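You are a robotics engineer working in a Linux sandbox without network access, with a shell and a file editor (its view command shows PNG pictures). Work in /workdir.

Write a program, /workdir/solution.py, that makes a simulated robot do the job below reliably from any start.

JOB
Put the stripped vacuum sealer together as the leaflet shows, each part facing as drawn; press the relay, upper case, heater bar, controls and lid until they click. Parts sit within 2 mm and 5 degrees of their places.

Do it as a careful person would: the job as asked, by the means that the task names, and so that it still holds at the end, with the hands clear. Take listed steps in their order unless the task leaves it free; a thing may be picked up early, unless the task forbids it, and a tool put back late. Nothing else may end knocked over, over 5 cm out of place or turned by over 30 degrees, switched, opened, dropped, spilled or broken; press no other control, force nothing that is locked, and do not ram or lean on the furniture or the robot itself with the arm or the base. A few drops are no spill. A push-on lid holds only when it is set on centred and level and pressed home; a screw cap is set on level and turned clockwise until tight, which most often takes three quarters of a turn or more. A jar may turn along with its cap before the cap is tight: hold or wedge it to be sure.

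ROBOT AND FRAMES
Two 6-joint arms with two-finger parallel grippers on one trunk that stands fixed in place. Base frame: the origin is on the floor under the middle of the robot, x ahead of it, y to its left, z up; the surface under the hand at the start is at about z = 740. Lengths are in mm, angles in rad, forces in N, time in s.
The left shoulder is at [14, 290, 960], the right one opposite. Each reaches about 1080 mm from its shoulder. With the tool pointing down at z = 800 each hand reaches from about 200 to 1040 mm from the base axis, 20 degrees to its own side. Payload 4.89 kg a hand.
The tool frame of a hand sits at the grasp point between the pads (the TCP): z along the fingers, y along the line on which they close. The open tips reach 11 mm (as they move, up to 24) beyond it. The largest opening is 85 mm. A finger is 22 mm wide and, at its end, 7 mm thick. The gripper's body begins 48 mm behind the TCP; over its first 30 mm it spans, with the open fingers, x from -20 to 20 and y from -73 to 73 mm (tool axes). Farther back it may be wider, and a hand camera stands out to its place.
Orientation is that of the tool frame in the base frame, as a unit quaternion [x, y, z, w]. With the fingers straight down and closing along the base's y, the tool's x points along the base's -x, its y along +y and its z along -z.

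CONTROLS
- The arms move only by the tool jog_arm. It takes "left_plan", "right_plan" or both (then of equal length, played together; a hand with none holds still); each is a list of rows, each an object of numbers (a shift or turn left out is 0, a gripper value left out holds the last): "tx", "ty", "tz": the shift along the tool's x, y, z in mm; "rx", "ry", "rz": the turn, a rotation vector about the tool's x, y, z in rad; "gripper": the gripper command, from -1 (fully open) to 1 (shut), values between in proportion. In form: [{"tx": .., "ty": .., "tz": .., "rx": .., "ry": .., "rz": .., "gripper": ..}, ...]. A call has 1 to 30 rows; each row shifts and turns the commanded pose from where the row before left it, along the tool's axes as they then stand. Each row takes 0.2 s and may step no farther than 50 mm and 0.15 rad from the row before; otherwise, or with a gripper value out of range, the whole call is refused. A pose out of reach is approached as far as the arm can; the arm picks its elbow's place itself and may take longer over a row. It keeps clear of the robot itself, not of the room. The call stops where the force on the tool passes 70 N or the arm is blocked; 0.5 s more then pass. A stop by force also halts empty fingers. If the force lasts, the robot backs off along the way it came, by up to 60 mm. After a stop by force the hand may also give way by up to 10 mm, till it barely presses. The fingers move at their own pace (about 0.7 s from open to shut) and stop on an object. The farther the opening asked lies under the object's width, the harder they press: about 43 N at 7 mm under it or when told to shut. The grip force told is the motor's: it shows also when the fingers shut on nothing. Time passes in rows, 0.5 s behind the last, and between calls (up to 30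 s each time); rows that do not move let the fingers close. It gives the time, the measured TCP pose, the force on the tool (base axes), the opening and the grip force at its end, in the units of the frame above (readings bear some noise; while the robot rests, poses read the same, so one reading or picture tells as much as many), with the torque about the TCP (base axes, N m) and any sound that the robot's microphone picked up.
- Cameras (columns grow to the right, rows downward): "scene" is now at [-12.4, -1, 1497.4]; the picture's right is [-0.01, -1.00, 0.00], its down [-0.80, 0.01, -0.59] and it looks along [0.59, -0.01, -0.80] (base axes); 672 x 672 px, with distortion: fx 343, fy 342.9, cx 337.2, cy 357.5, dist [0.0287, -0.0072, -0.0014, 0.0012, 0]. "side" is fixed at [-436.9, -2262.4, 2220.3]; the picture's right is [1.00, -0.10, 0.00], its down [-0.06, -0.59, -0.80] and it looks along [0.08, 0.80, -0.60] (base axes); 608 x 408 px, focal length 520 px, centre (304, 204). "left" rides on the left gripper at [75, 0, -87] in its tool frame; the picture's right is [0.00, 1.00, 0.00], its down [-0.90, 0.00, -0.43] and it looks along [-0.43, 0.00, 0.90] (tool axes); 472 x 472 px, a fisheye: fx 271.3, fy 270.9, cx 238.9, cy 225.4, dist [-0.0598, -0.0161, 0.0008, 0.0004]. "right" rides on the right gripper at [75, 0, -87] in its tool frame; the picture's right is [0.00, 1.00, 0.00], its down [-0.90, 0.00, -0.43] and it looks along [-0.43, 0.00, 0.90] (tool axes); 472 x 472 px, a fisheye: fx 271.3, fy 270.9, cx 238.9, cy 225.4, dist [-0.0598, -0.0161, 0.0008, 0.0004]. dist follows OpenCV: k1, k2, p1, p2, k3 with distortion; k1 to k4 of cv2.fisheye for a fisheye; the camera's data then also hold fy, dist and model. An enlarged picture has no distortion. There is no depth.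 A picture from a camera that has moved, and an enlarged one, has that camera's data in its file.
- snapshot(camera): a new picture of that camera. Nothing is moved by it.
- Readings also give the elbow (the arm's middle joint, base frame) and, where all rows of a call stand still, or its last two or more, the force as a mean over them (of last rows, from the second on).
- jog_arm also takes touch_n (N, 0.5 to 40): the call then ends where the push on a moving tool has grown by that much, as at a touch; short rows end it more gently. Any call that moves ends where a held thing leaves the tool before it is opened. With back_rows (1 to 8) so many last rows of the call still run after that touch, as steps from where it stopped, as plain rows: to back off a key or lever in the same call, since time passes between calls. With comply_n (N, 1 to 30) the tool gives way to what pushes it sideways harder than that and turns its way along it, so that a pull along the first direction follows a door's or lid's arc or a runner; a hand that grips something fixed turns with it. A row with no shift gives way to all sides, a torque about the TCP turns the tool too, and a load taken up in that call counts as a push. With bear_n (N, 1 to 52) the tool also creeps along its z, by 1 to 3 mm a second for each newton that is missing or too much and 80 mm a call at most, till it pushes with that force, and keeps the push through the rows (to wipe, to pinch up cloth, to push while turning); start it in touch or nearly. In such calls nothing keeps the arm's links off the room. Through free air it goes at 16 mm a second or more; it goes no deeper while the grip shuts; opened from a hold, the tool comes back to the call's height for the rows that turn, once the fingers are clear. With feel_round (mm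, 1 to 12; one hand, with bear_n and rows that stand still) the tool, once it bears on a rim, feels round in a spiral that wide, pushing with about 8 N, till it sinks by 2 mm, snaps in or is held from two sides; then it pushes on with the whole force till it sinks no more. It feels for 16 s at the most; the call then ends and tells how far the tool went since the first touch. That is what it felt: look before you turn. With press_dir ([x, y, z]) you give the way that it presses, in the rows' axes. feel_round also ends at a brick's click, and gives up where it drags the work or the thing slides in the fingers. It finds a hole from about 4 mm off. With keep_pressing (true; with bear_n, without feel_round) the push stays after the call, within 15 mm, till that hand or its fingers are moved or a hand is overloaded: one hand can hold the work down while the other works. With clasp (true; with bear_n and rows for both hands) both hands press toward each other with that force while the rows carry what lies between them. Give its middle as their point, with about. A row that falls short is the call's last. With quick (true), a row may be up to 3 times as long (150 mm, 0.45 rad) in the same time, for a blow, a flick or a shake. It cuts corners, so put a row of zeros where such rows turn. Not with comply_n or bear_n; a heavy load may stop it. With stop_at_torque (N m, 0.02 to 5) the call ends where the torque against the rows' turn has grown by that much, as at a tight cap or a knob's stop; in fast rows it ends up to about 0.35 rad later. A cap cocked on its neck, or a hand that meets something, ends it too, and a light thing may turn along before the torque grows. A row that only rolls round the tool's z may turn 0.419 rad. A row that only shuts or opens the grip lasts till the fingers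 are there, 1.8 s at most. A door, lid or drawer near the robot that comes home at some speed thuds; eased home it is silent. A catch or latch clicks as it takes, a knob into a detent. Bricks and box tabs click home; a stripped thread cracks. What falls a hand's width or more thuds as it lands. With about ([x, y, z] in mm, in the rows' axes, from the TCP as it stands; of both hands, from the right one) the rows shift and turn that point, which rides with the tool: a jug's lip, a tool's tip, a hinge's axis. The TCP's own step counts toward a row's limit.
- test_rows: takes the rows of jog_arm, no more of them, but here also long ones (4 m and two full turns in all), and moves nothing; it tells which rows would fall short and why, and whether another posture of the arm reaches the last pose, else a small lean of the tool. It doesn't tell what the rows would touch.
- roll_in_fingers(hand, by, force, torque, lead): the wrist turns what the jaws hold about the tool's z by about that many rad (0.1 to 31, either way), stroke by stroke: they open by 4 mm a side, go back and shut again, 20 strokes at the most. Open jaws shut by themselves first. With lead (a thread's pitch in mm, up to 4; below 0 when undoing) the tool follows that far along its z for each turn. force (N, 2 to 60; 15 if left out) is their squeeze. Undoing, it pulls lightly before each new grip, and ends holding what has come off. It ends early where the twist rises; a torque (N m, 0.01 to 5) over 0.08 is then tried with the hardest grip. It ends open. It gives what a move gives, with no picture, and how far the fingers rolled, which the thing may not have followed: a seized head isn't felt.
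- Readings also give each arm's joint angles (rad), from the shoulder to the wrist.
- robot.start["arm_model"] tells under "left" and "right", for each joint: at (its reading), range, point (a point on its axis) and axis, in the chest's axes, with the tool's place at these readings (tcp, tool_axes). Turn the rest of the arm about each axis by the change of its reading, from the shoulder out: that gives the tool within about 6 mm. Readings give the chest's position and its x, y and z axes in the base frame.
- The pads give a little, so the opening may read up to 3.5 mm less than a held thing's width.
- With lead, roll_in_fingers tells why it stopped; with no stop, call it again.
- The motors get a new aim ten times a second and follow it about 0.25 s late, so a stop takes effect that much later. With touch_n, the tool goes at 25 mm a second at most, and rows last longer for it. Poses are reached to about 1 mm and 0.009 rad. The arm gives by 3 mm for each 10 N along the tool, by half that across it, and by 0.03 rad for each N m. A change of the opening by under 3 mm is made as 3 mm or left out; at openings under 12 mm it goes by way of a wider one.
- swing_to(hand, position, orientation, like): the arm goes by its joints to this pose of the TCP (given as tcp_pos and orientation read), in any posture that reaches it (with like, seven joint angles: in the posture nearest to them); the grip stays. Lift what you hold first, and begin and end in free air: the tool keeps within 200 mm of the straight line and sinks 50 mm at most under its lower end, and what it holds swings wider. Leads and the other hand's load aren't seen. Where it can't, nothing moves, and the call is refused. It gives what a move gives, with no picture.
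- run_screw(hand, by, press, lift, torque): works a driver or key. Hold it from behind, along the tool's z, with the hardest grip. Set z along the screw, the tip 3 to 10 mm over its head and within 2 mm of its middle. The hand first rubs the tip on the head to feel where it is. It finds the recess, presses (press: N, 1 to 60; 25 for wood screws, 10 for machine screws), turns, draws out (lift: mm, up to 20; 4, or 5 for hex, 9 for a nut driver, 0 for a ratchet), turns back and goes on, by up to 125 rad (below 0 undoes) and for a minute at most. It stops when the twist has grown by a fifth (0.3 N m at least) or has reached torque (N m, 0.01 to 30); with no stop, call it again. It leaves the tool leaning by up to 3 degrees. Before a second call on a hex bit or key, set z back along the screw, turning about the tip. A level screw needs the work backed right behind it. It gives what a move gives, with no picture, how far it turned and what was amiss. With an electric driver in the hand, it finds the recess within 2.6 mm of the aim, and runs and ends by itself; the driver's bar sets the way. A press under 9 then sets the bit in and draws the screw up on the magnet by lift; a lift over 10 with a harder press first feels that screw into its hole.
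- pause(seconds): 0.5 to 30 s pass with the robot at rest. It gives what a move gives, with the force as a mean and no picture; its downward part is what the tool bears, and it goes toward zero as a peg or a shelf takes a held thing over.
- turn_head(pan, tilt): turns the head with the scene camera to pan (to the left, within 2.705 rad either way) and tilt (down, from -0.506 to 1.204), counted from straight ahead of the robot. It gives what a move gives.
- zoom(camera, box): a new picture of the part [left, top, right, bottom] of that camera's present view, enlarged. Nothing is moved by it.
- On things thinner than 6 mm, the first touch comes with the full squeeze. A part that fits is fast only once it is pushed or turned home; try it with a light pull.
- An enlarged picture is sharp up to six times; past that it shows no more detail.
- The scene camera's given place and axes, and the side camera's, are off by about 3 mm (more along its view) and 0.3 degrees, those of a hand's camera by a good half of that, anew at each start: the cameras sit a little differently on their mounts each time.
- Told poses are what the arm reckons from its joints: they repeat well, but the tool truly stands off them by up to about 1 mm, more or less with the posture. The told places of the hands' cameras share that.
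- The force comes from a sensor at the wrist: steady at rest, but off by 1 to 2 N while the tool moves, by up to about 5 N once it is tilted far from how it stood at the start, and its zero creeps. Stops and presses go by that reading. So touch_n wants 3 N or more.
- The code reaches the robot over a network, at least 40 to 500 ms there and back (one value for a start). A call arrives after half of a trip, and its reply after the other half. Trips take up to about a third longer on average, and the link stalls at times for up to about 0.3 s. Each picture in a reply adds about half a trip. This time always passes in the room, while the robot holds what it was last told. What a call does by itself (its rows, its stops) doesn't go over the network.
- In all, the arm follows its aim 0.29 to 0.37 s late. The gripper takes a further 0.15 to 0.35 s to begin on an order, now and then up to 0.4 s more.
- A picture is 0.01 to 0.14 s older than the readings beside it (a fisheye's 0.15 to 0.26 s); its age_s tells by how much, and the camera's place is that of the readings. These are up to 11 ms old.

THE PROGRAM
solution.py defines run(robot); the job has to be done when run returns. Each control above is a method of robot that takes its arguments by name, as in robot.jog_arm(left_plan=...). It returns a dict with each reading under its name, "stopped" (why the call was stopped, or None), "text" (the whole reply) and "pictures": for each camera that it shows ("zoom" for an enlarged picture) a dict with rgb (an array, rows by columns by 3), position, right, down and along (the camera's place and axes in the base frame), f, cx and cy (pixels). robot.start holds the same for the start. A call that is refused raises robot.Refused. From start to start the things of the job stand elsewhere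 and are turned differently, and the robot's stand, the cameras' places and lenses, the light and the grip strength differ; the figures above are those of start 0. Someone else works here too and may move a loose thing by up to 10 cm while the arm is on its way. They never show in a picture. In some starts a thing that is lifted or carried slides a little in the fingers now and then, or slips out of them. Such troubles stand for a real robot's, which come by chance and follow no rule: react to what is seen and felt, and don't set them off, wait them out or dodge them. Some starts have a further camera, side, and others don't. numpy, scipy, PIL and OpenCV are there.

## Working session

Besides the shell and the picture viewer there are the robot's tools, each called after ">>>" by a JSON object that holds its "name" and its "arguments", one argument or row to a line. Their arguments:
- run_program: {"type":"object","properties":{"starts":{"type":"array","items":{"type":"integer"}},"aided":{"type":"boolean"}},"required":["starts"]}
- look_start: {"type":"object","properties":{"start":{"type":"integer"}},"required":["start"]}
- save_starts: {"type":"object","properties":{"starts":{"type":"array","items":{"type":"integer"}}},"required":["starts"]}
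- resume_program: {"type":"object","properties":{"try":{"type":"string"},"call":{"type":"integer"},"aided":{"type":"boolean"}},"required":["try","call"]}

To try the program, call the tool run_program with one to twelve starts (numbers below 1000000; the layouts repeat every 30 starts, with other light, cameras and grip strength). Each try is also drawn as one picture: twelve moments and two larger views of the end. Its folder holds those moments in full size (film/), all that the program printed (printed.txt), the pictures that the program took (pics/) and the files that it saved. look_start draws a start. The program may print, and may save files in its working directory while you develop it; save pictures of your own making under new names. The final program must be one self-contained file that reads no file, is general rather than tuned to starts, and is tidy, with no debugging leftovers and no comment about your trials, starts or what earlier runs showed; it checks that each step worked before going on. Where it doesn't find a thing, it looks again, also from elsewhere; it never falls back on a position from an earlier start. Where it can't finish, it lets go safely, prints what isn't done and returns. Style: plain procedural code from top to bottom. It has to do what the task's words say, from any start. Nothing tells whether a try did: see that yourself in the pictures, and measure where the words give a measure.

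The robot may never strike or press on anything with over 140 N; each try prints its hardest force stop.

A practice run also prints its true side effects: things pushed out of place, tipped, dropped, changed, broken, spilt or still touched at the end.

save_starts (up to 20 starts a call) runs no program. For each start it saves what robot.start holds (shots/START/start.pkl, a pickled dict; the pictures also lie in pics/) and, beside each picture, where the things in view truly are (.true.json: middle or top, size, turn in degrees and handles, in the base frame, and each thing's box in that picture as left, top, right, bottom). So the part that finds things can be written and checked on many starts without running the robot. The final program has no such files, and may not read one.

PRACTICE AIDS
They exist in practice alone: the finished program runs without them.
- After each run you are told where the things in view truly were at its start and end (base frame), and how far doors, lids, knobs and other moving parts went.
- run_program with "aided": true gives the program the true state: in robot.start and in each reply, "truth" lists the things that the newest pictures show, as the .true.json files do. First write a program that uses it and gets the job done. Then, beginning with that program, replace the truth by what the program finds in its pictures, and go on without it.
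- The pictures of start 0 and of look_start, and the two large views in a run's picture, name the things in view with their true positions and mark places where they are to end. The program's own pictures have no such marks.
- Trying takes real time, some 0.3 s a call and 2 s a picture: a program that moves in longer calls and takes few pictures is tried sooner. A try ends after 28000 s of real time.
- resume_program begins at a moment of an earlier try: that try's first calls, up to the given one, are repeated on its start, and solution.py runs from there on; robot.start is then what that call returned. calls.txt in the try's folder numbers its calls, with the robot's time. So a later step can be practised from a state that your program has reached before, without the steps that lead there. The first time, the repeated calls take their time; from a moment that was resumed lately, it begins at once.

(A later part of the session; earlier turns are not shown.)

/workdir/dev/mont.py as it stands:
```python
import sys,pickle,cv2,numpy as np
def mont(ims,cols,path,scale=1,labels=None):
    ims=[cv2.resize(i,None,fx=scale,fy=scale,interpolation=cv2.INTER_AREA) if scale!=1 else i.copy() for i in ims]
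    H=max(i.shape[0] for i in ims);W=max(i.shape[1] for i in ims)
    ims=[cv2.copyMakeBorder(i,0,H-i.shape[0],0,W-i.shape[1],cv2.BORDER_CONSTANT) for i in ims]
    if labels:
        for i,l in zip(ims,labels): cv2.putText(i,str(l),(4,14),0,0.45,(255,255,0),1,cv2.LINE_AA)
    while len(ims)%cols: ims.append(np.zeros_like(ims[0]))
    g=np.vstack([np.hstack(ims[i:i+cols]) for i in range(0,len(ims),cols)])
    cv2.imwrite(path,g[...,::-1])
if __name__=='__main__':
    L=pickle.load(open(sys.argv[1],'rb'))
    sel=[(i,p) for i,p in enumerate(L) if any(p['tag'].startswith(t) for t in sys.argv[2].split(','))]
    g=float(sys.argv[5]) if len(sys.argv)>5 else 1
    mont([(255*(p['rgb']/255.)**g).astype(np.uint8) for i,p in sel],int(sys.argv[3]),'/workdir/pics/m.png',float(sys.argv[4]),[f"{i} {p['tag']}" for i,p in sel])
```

View /workdir/pics/m1.png

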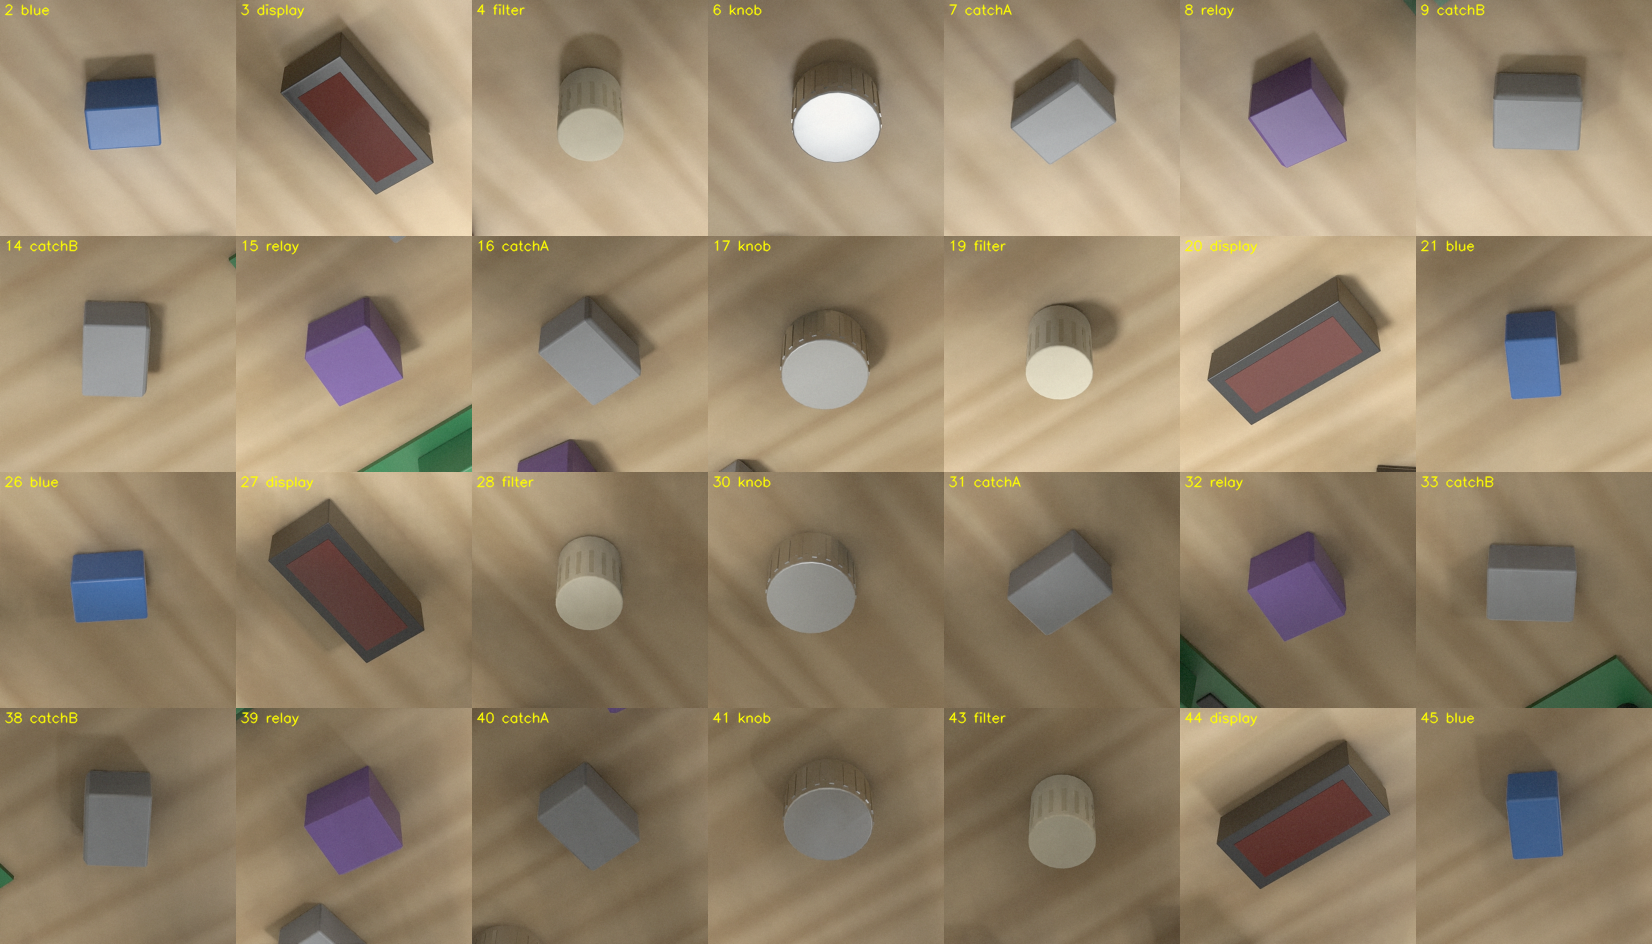

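View /workdir/pics/m.png

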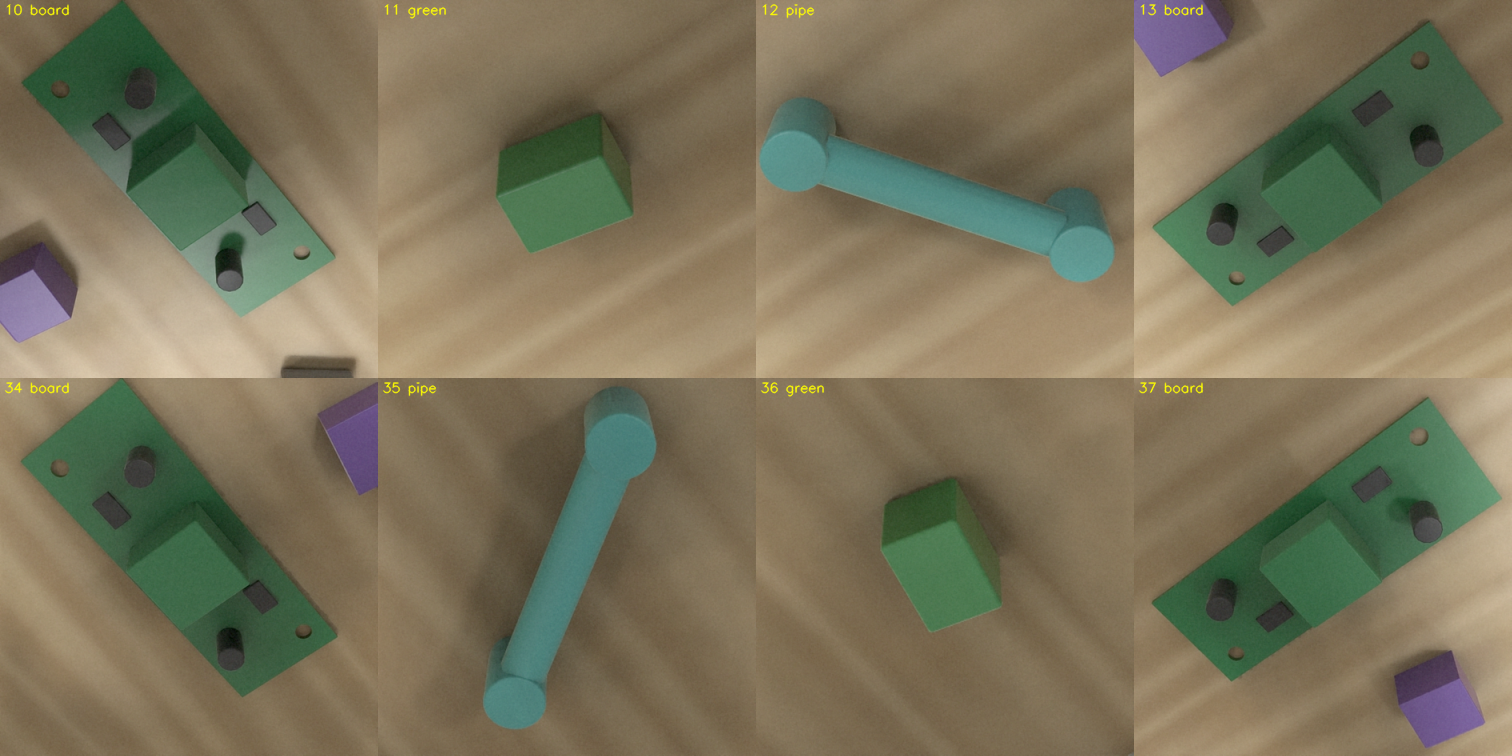

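```bash
cd /workdir; python3 - <<'EOF'
import pickle,cv2,numpy as np,sys
sys.path.insert(0,'dev')
from mont import mont
L=pickle.load(open('runs/005_start0/log.pkl','rb'))
ims=[];lab=[]
for t in ('relay','catchA','catchB'):
  for i,p in enumerate(L):
    if p['tag']==t:
        im=p['rgb'][90:370,96:376].astype(np.float32)
        im=cv2.GaussianBlur(im,(0,0),0.7)
        lo,hi=np.percentile(im,[0.2,99.8]); im=np.clip((im-lo)/(hi-lo),0,1)**0.8*255
        ims.append(cv2.resize(im.astype(np.uint8),None,fx=1.5,fy=1.5,interpolation=cv2.INTER_CUBIC)); lab.append(f"{i} {t}")
mont(ims,4,'pics/m.png',1,lab)
EOF
```

```text
(no output)
```

View /workdir/pics/m.png

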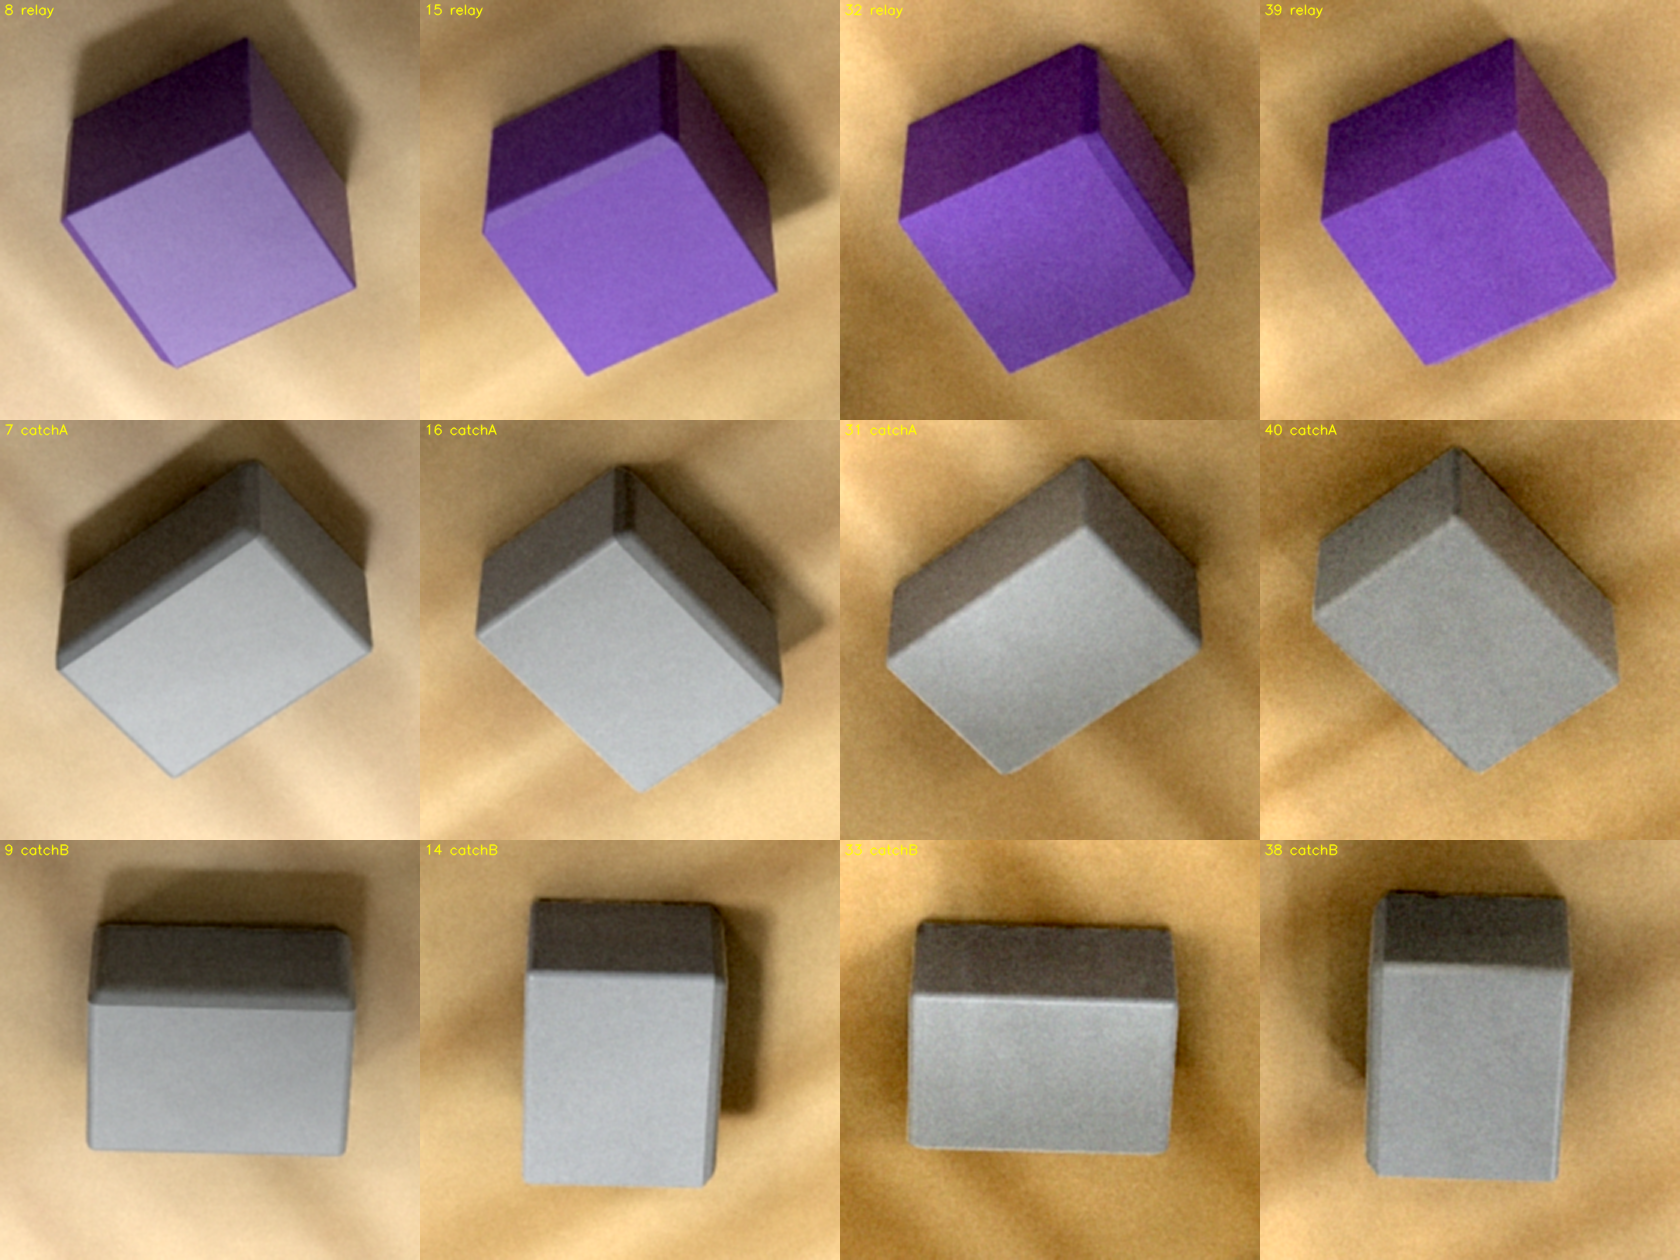

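```bash
cd /workdir; python3 dev/mont.py runs/005_start0/log.pkl lower 4 0.85 0.6; cp pics/m.png pics/m1.png; python3 dev/mont.py runs/005_start0/log.pkl upper 4 0.85 1.3; cp pics/m.png pics/m2.png;  python3 dev/mont.py runs/005_start0/log.pkl tray,heater,gasket,lid 7 0.5 0.6
```

```text
(no output)
```

View /workdir/pics/m1.png

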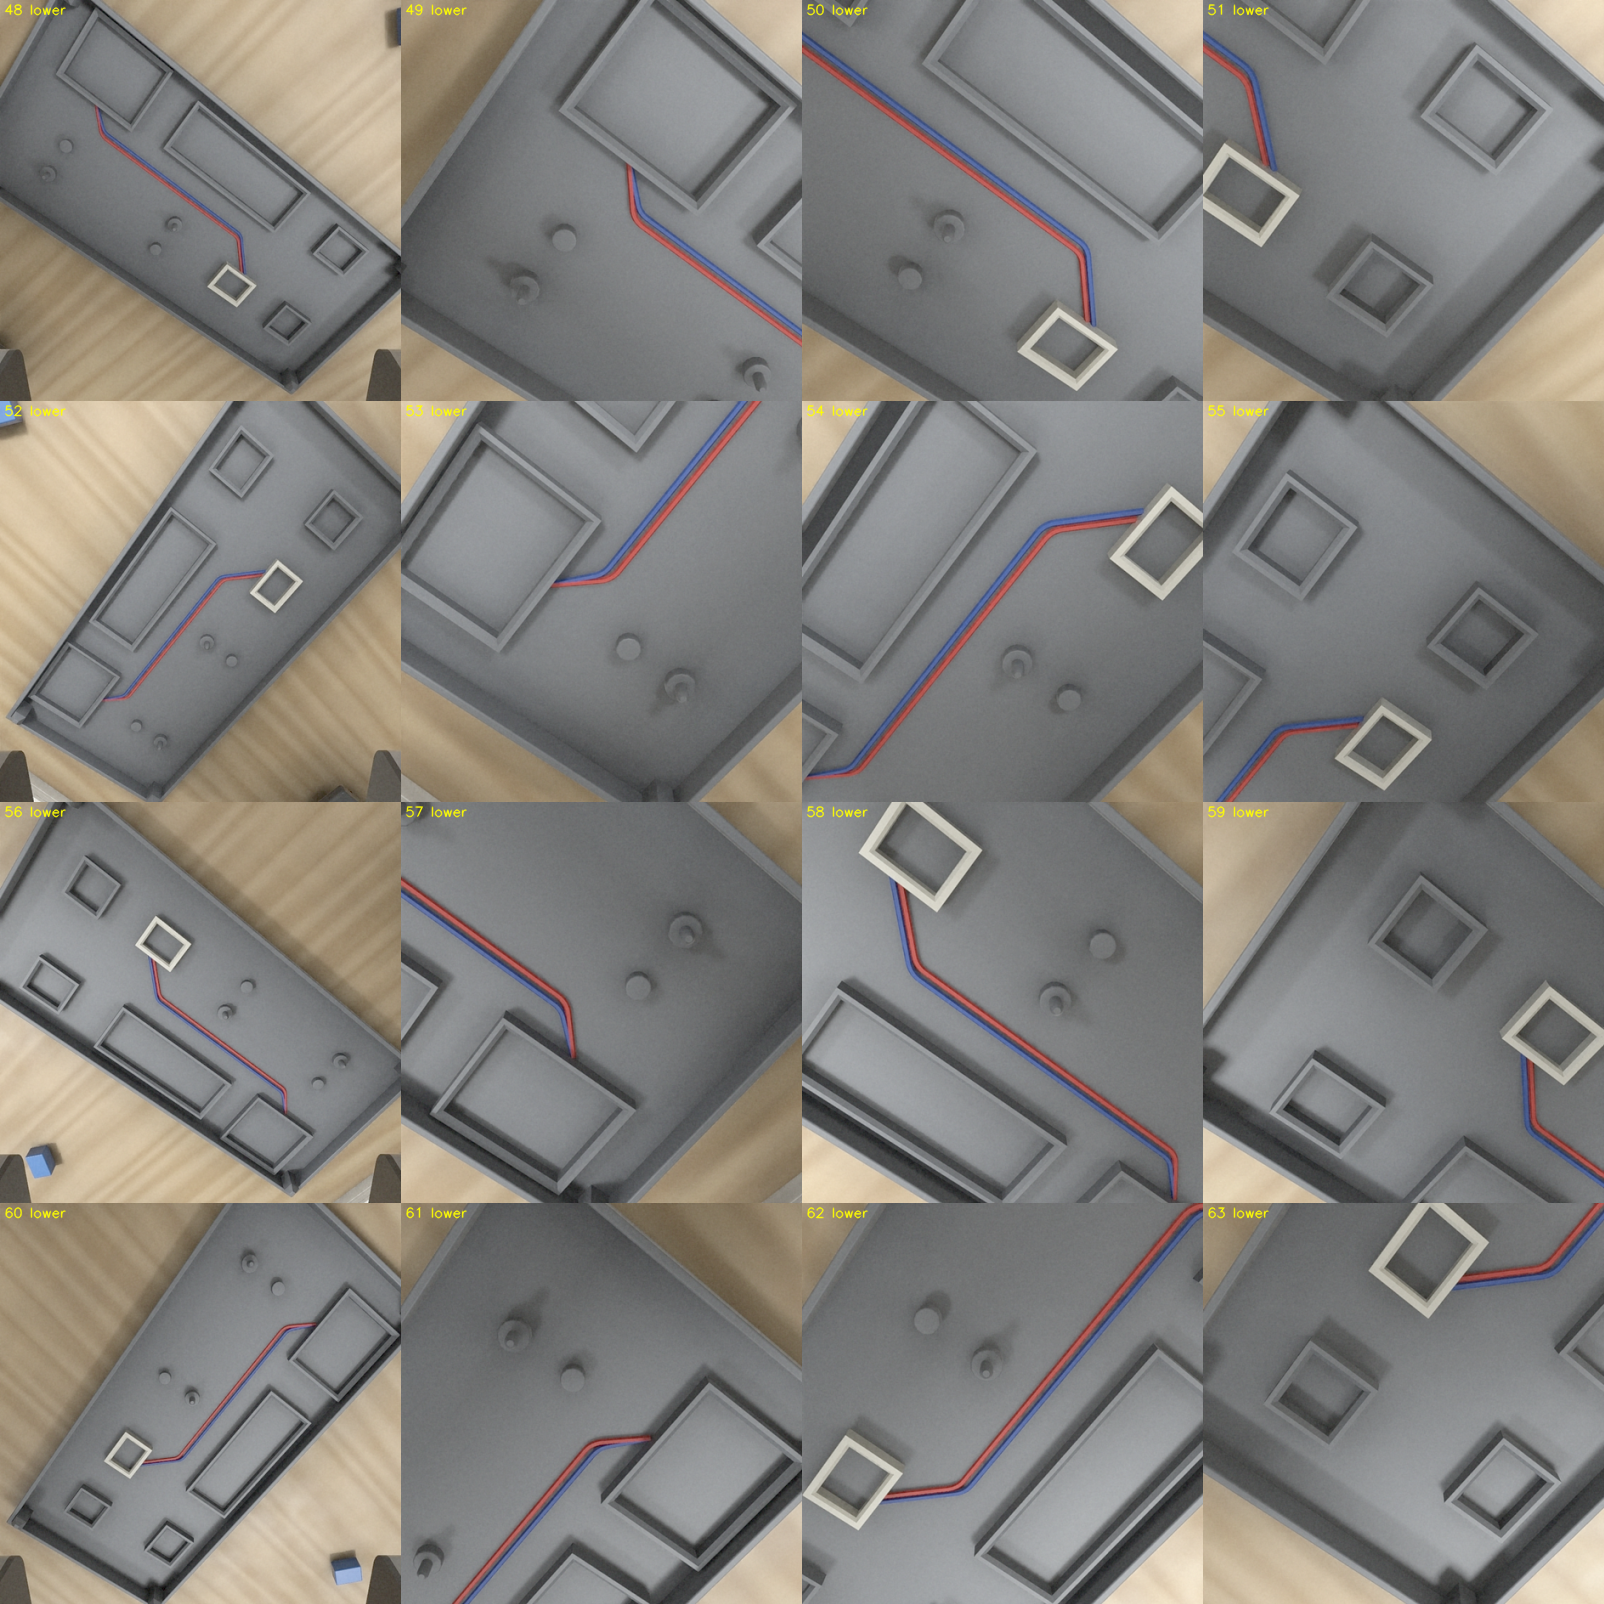

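View /workdir/pics/m2.png

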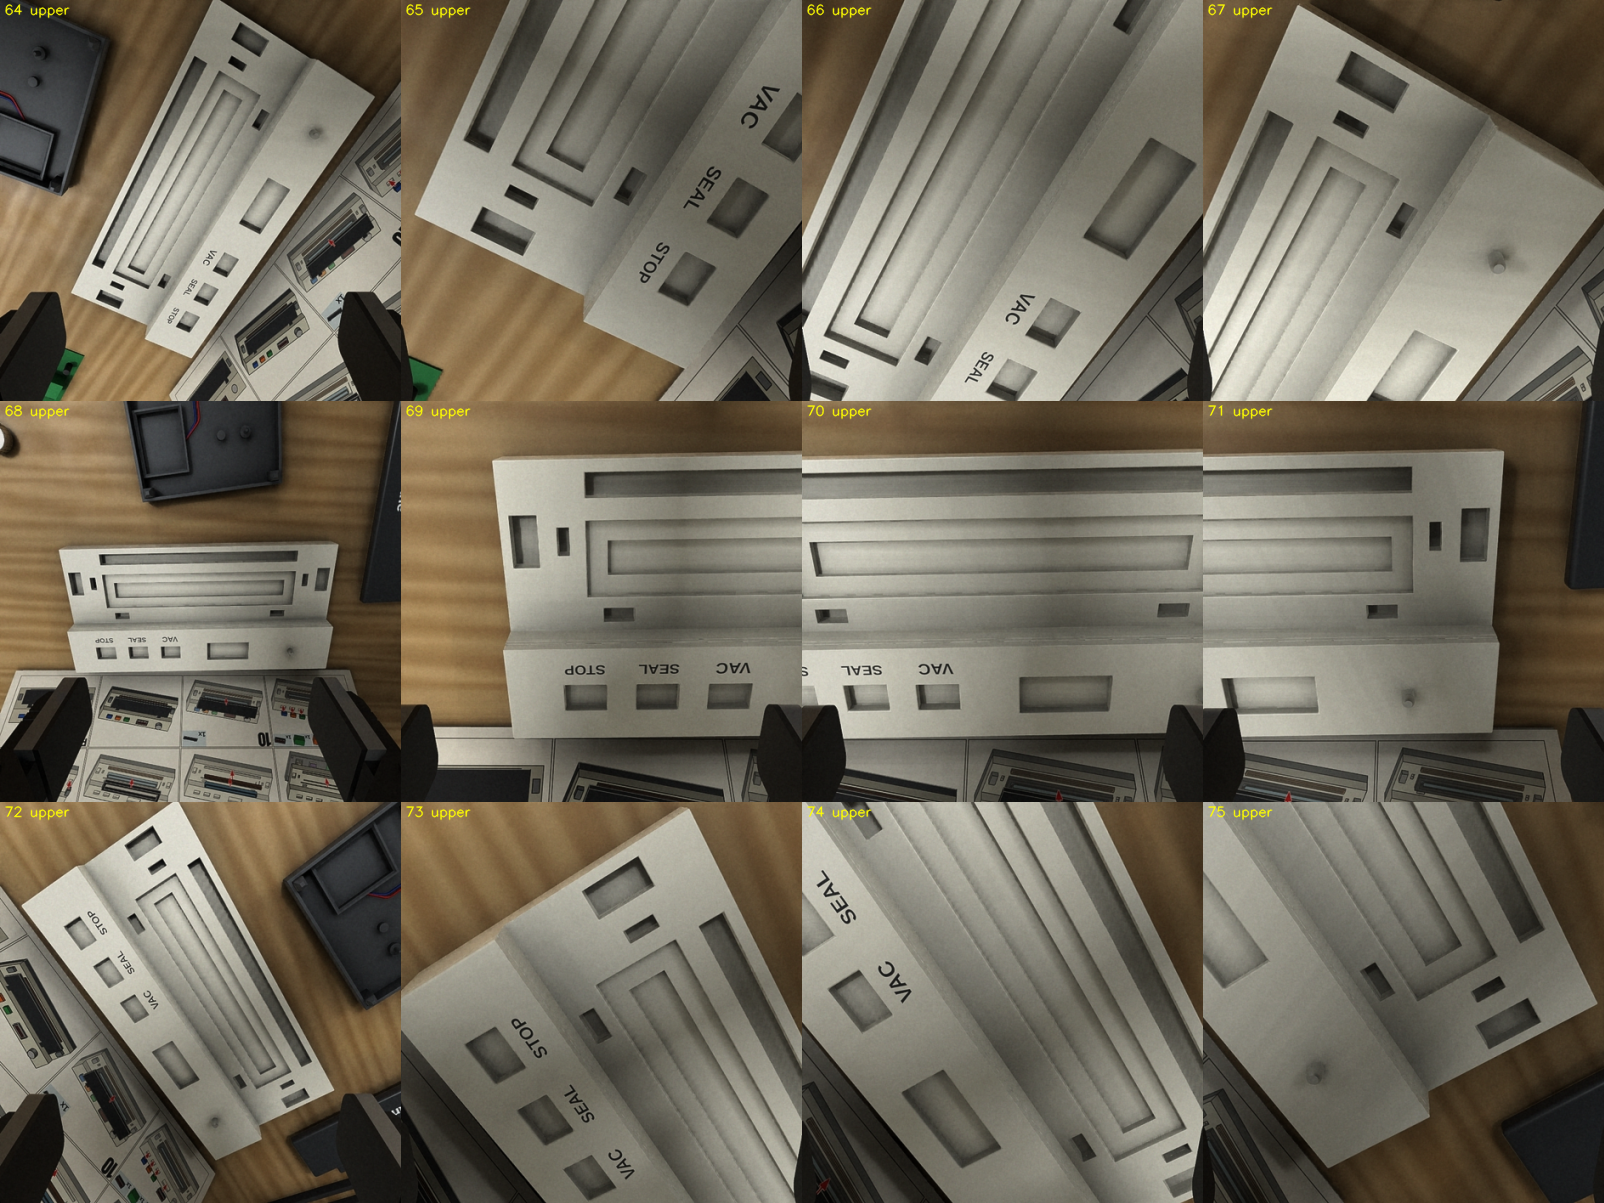

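View /workdir/pics/m.png

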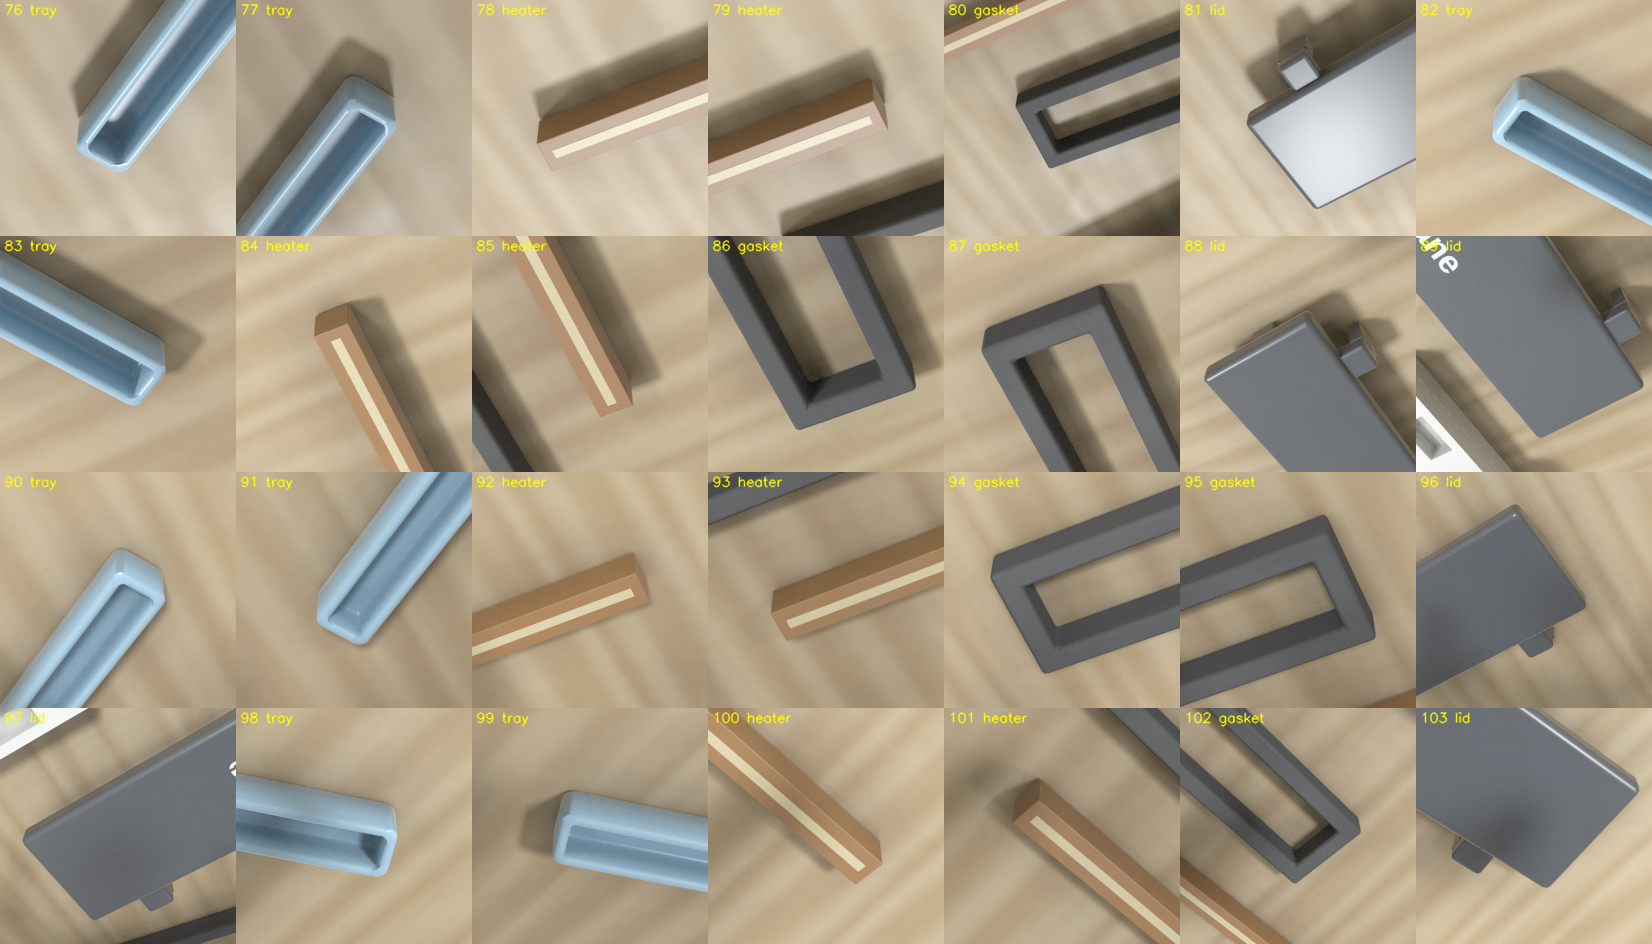

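```bash
cd /workdir; cat > dev/rect.py <<'EOF'
import pickle,cv2,numpy as np
from scipy.spatial.transform import Rotation as Ro
def frame(x,y,z,yaw):
    T=np.eye(4);T[:3,:3]=Ro.from_rotvec([0,0,np.radians(yaw)]).as_matrix();T[:3,3]=x,y,z;return T
def rect(pic,T,z,xr,yr,s):
    xs=np.arange(xr[0],xr[1],1/s);ys=np.arange(yr[1],yr[0],-1/s)
    X,Y=np.meshgrid(xs,ys);P=np.stack([X,Y,np.full_like(X,z)],-1)@T[:3,:3].T+T[:3,3]-pic['position']
    d=P@pic['along'];u=P@pic['right']/d*pic['f']+pic['cx']-.5;v=P@pic['down']/d*pic['f']+pic['cy']-.5
    im=cv2.remap(pic['rgb'],u.astype('f4'),v.astype('f4'),cv2.INTER_CUBIC)
    return im,(u>0)&(v>0)&(u<pic['rgb'].shape[1]-1)&(v<pic['rgb'].shape[0]-1)
def mosaic(pics,T,z,xr,yr,s,gam=1,grid=10):
    acc=0;w=0
    for p in pics:
        im,m=rect(p,T,z,xr,yr,s);im=im.astype('f4');im*=110/np.median(im[m]) if m.any() else 1
        acc=acc+im*m[...,None];w=w+m[...,None]
    im=acc/np.maximum(w,1);im=(np.clip(im/255,0,1)**gam*255).astype('u1')
    o=im.copy()
    for x in range(int(np.ceil(xr[0]/grid))*grid,int(xr[1]),grid):
        u=int(round((x-xr[0])*s));cv2.line(o,(u,0),(u,o.shape[0]),(0,255,0),1)
        cv2.putText(im,str(x),(u-10,10),0,0.35,(255,255,0));cv2.putText(o,str(x),(u-10,10),0,0.35,(255,255,0))
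    for y in range(int(np.ceil(yr[0]/grid))*grid,int(yr[1]),grid):
        v=int(round((yr[1]-y)*s));cv2.line(o,(0,v),(o.shape[1],v),(0,255,0),1)
        cv2.putText(im,str(y),(0,v+3),0,0.35,(255,255,0));cv2.putText(o,str(y),(0,v+3),0,0.35,(255,255,0))
    return cv2.addWeighted(im,.8,o,.2,0)
if __name__=='__main__':
    L=pickle.load(open('runs/005_start0/log.pkl','rb'))
    a=mosaic(L[48:64],frame(542,-50,740,-173),9,(-150,150),(-72,72),5.5)
    b=mosaic(L[64:76],frame(796,-44,740,-89),24,(-150,150),(-72,72),5.5)
    b2=mosaic(L[64:76],frame(796,-44,740,-89),44,(-150,150),(10,72),5.5)
    cv2.imwrite('pics/m1.png',a[...,::-1]);cv2.imwrite('pics/m2.png',np.vstack([b2,b[250:]])[...,::-1])
EOF
python3 dev/rect.py
```

```text
(no output)
```

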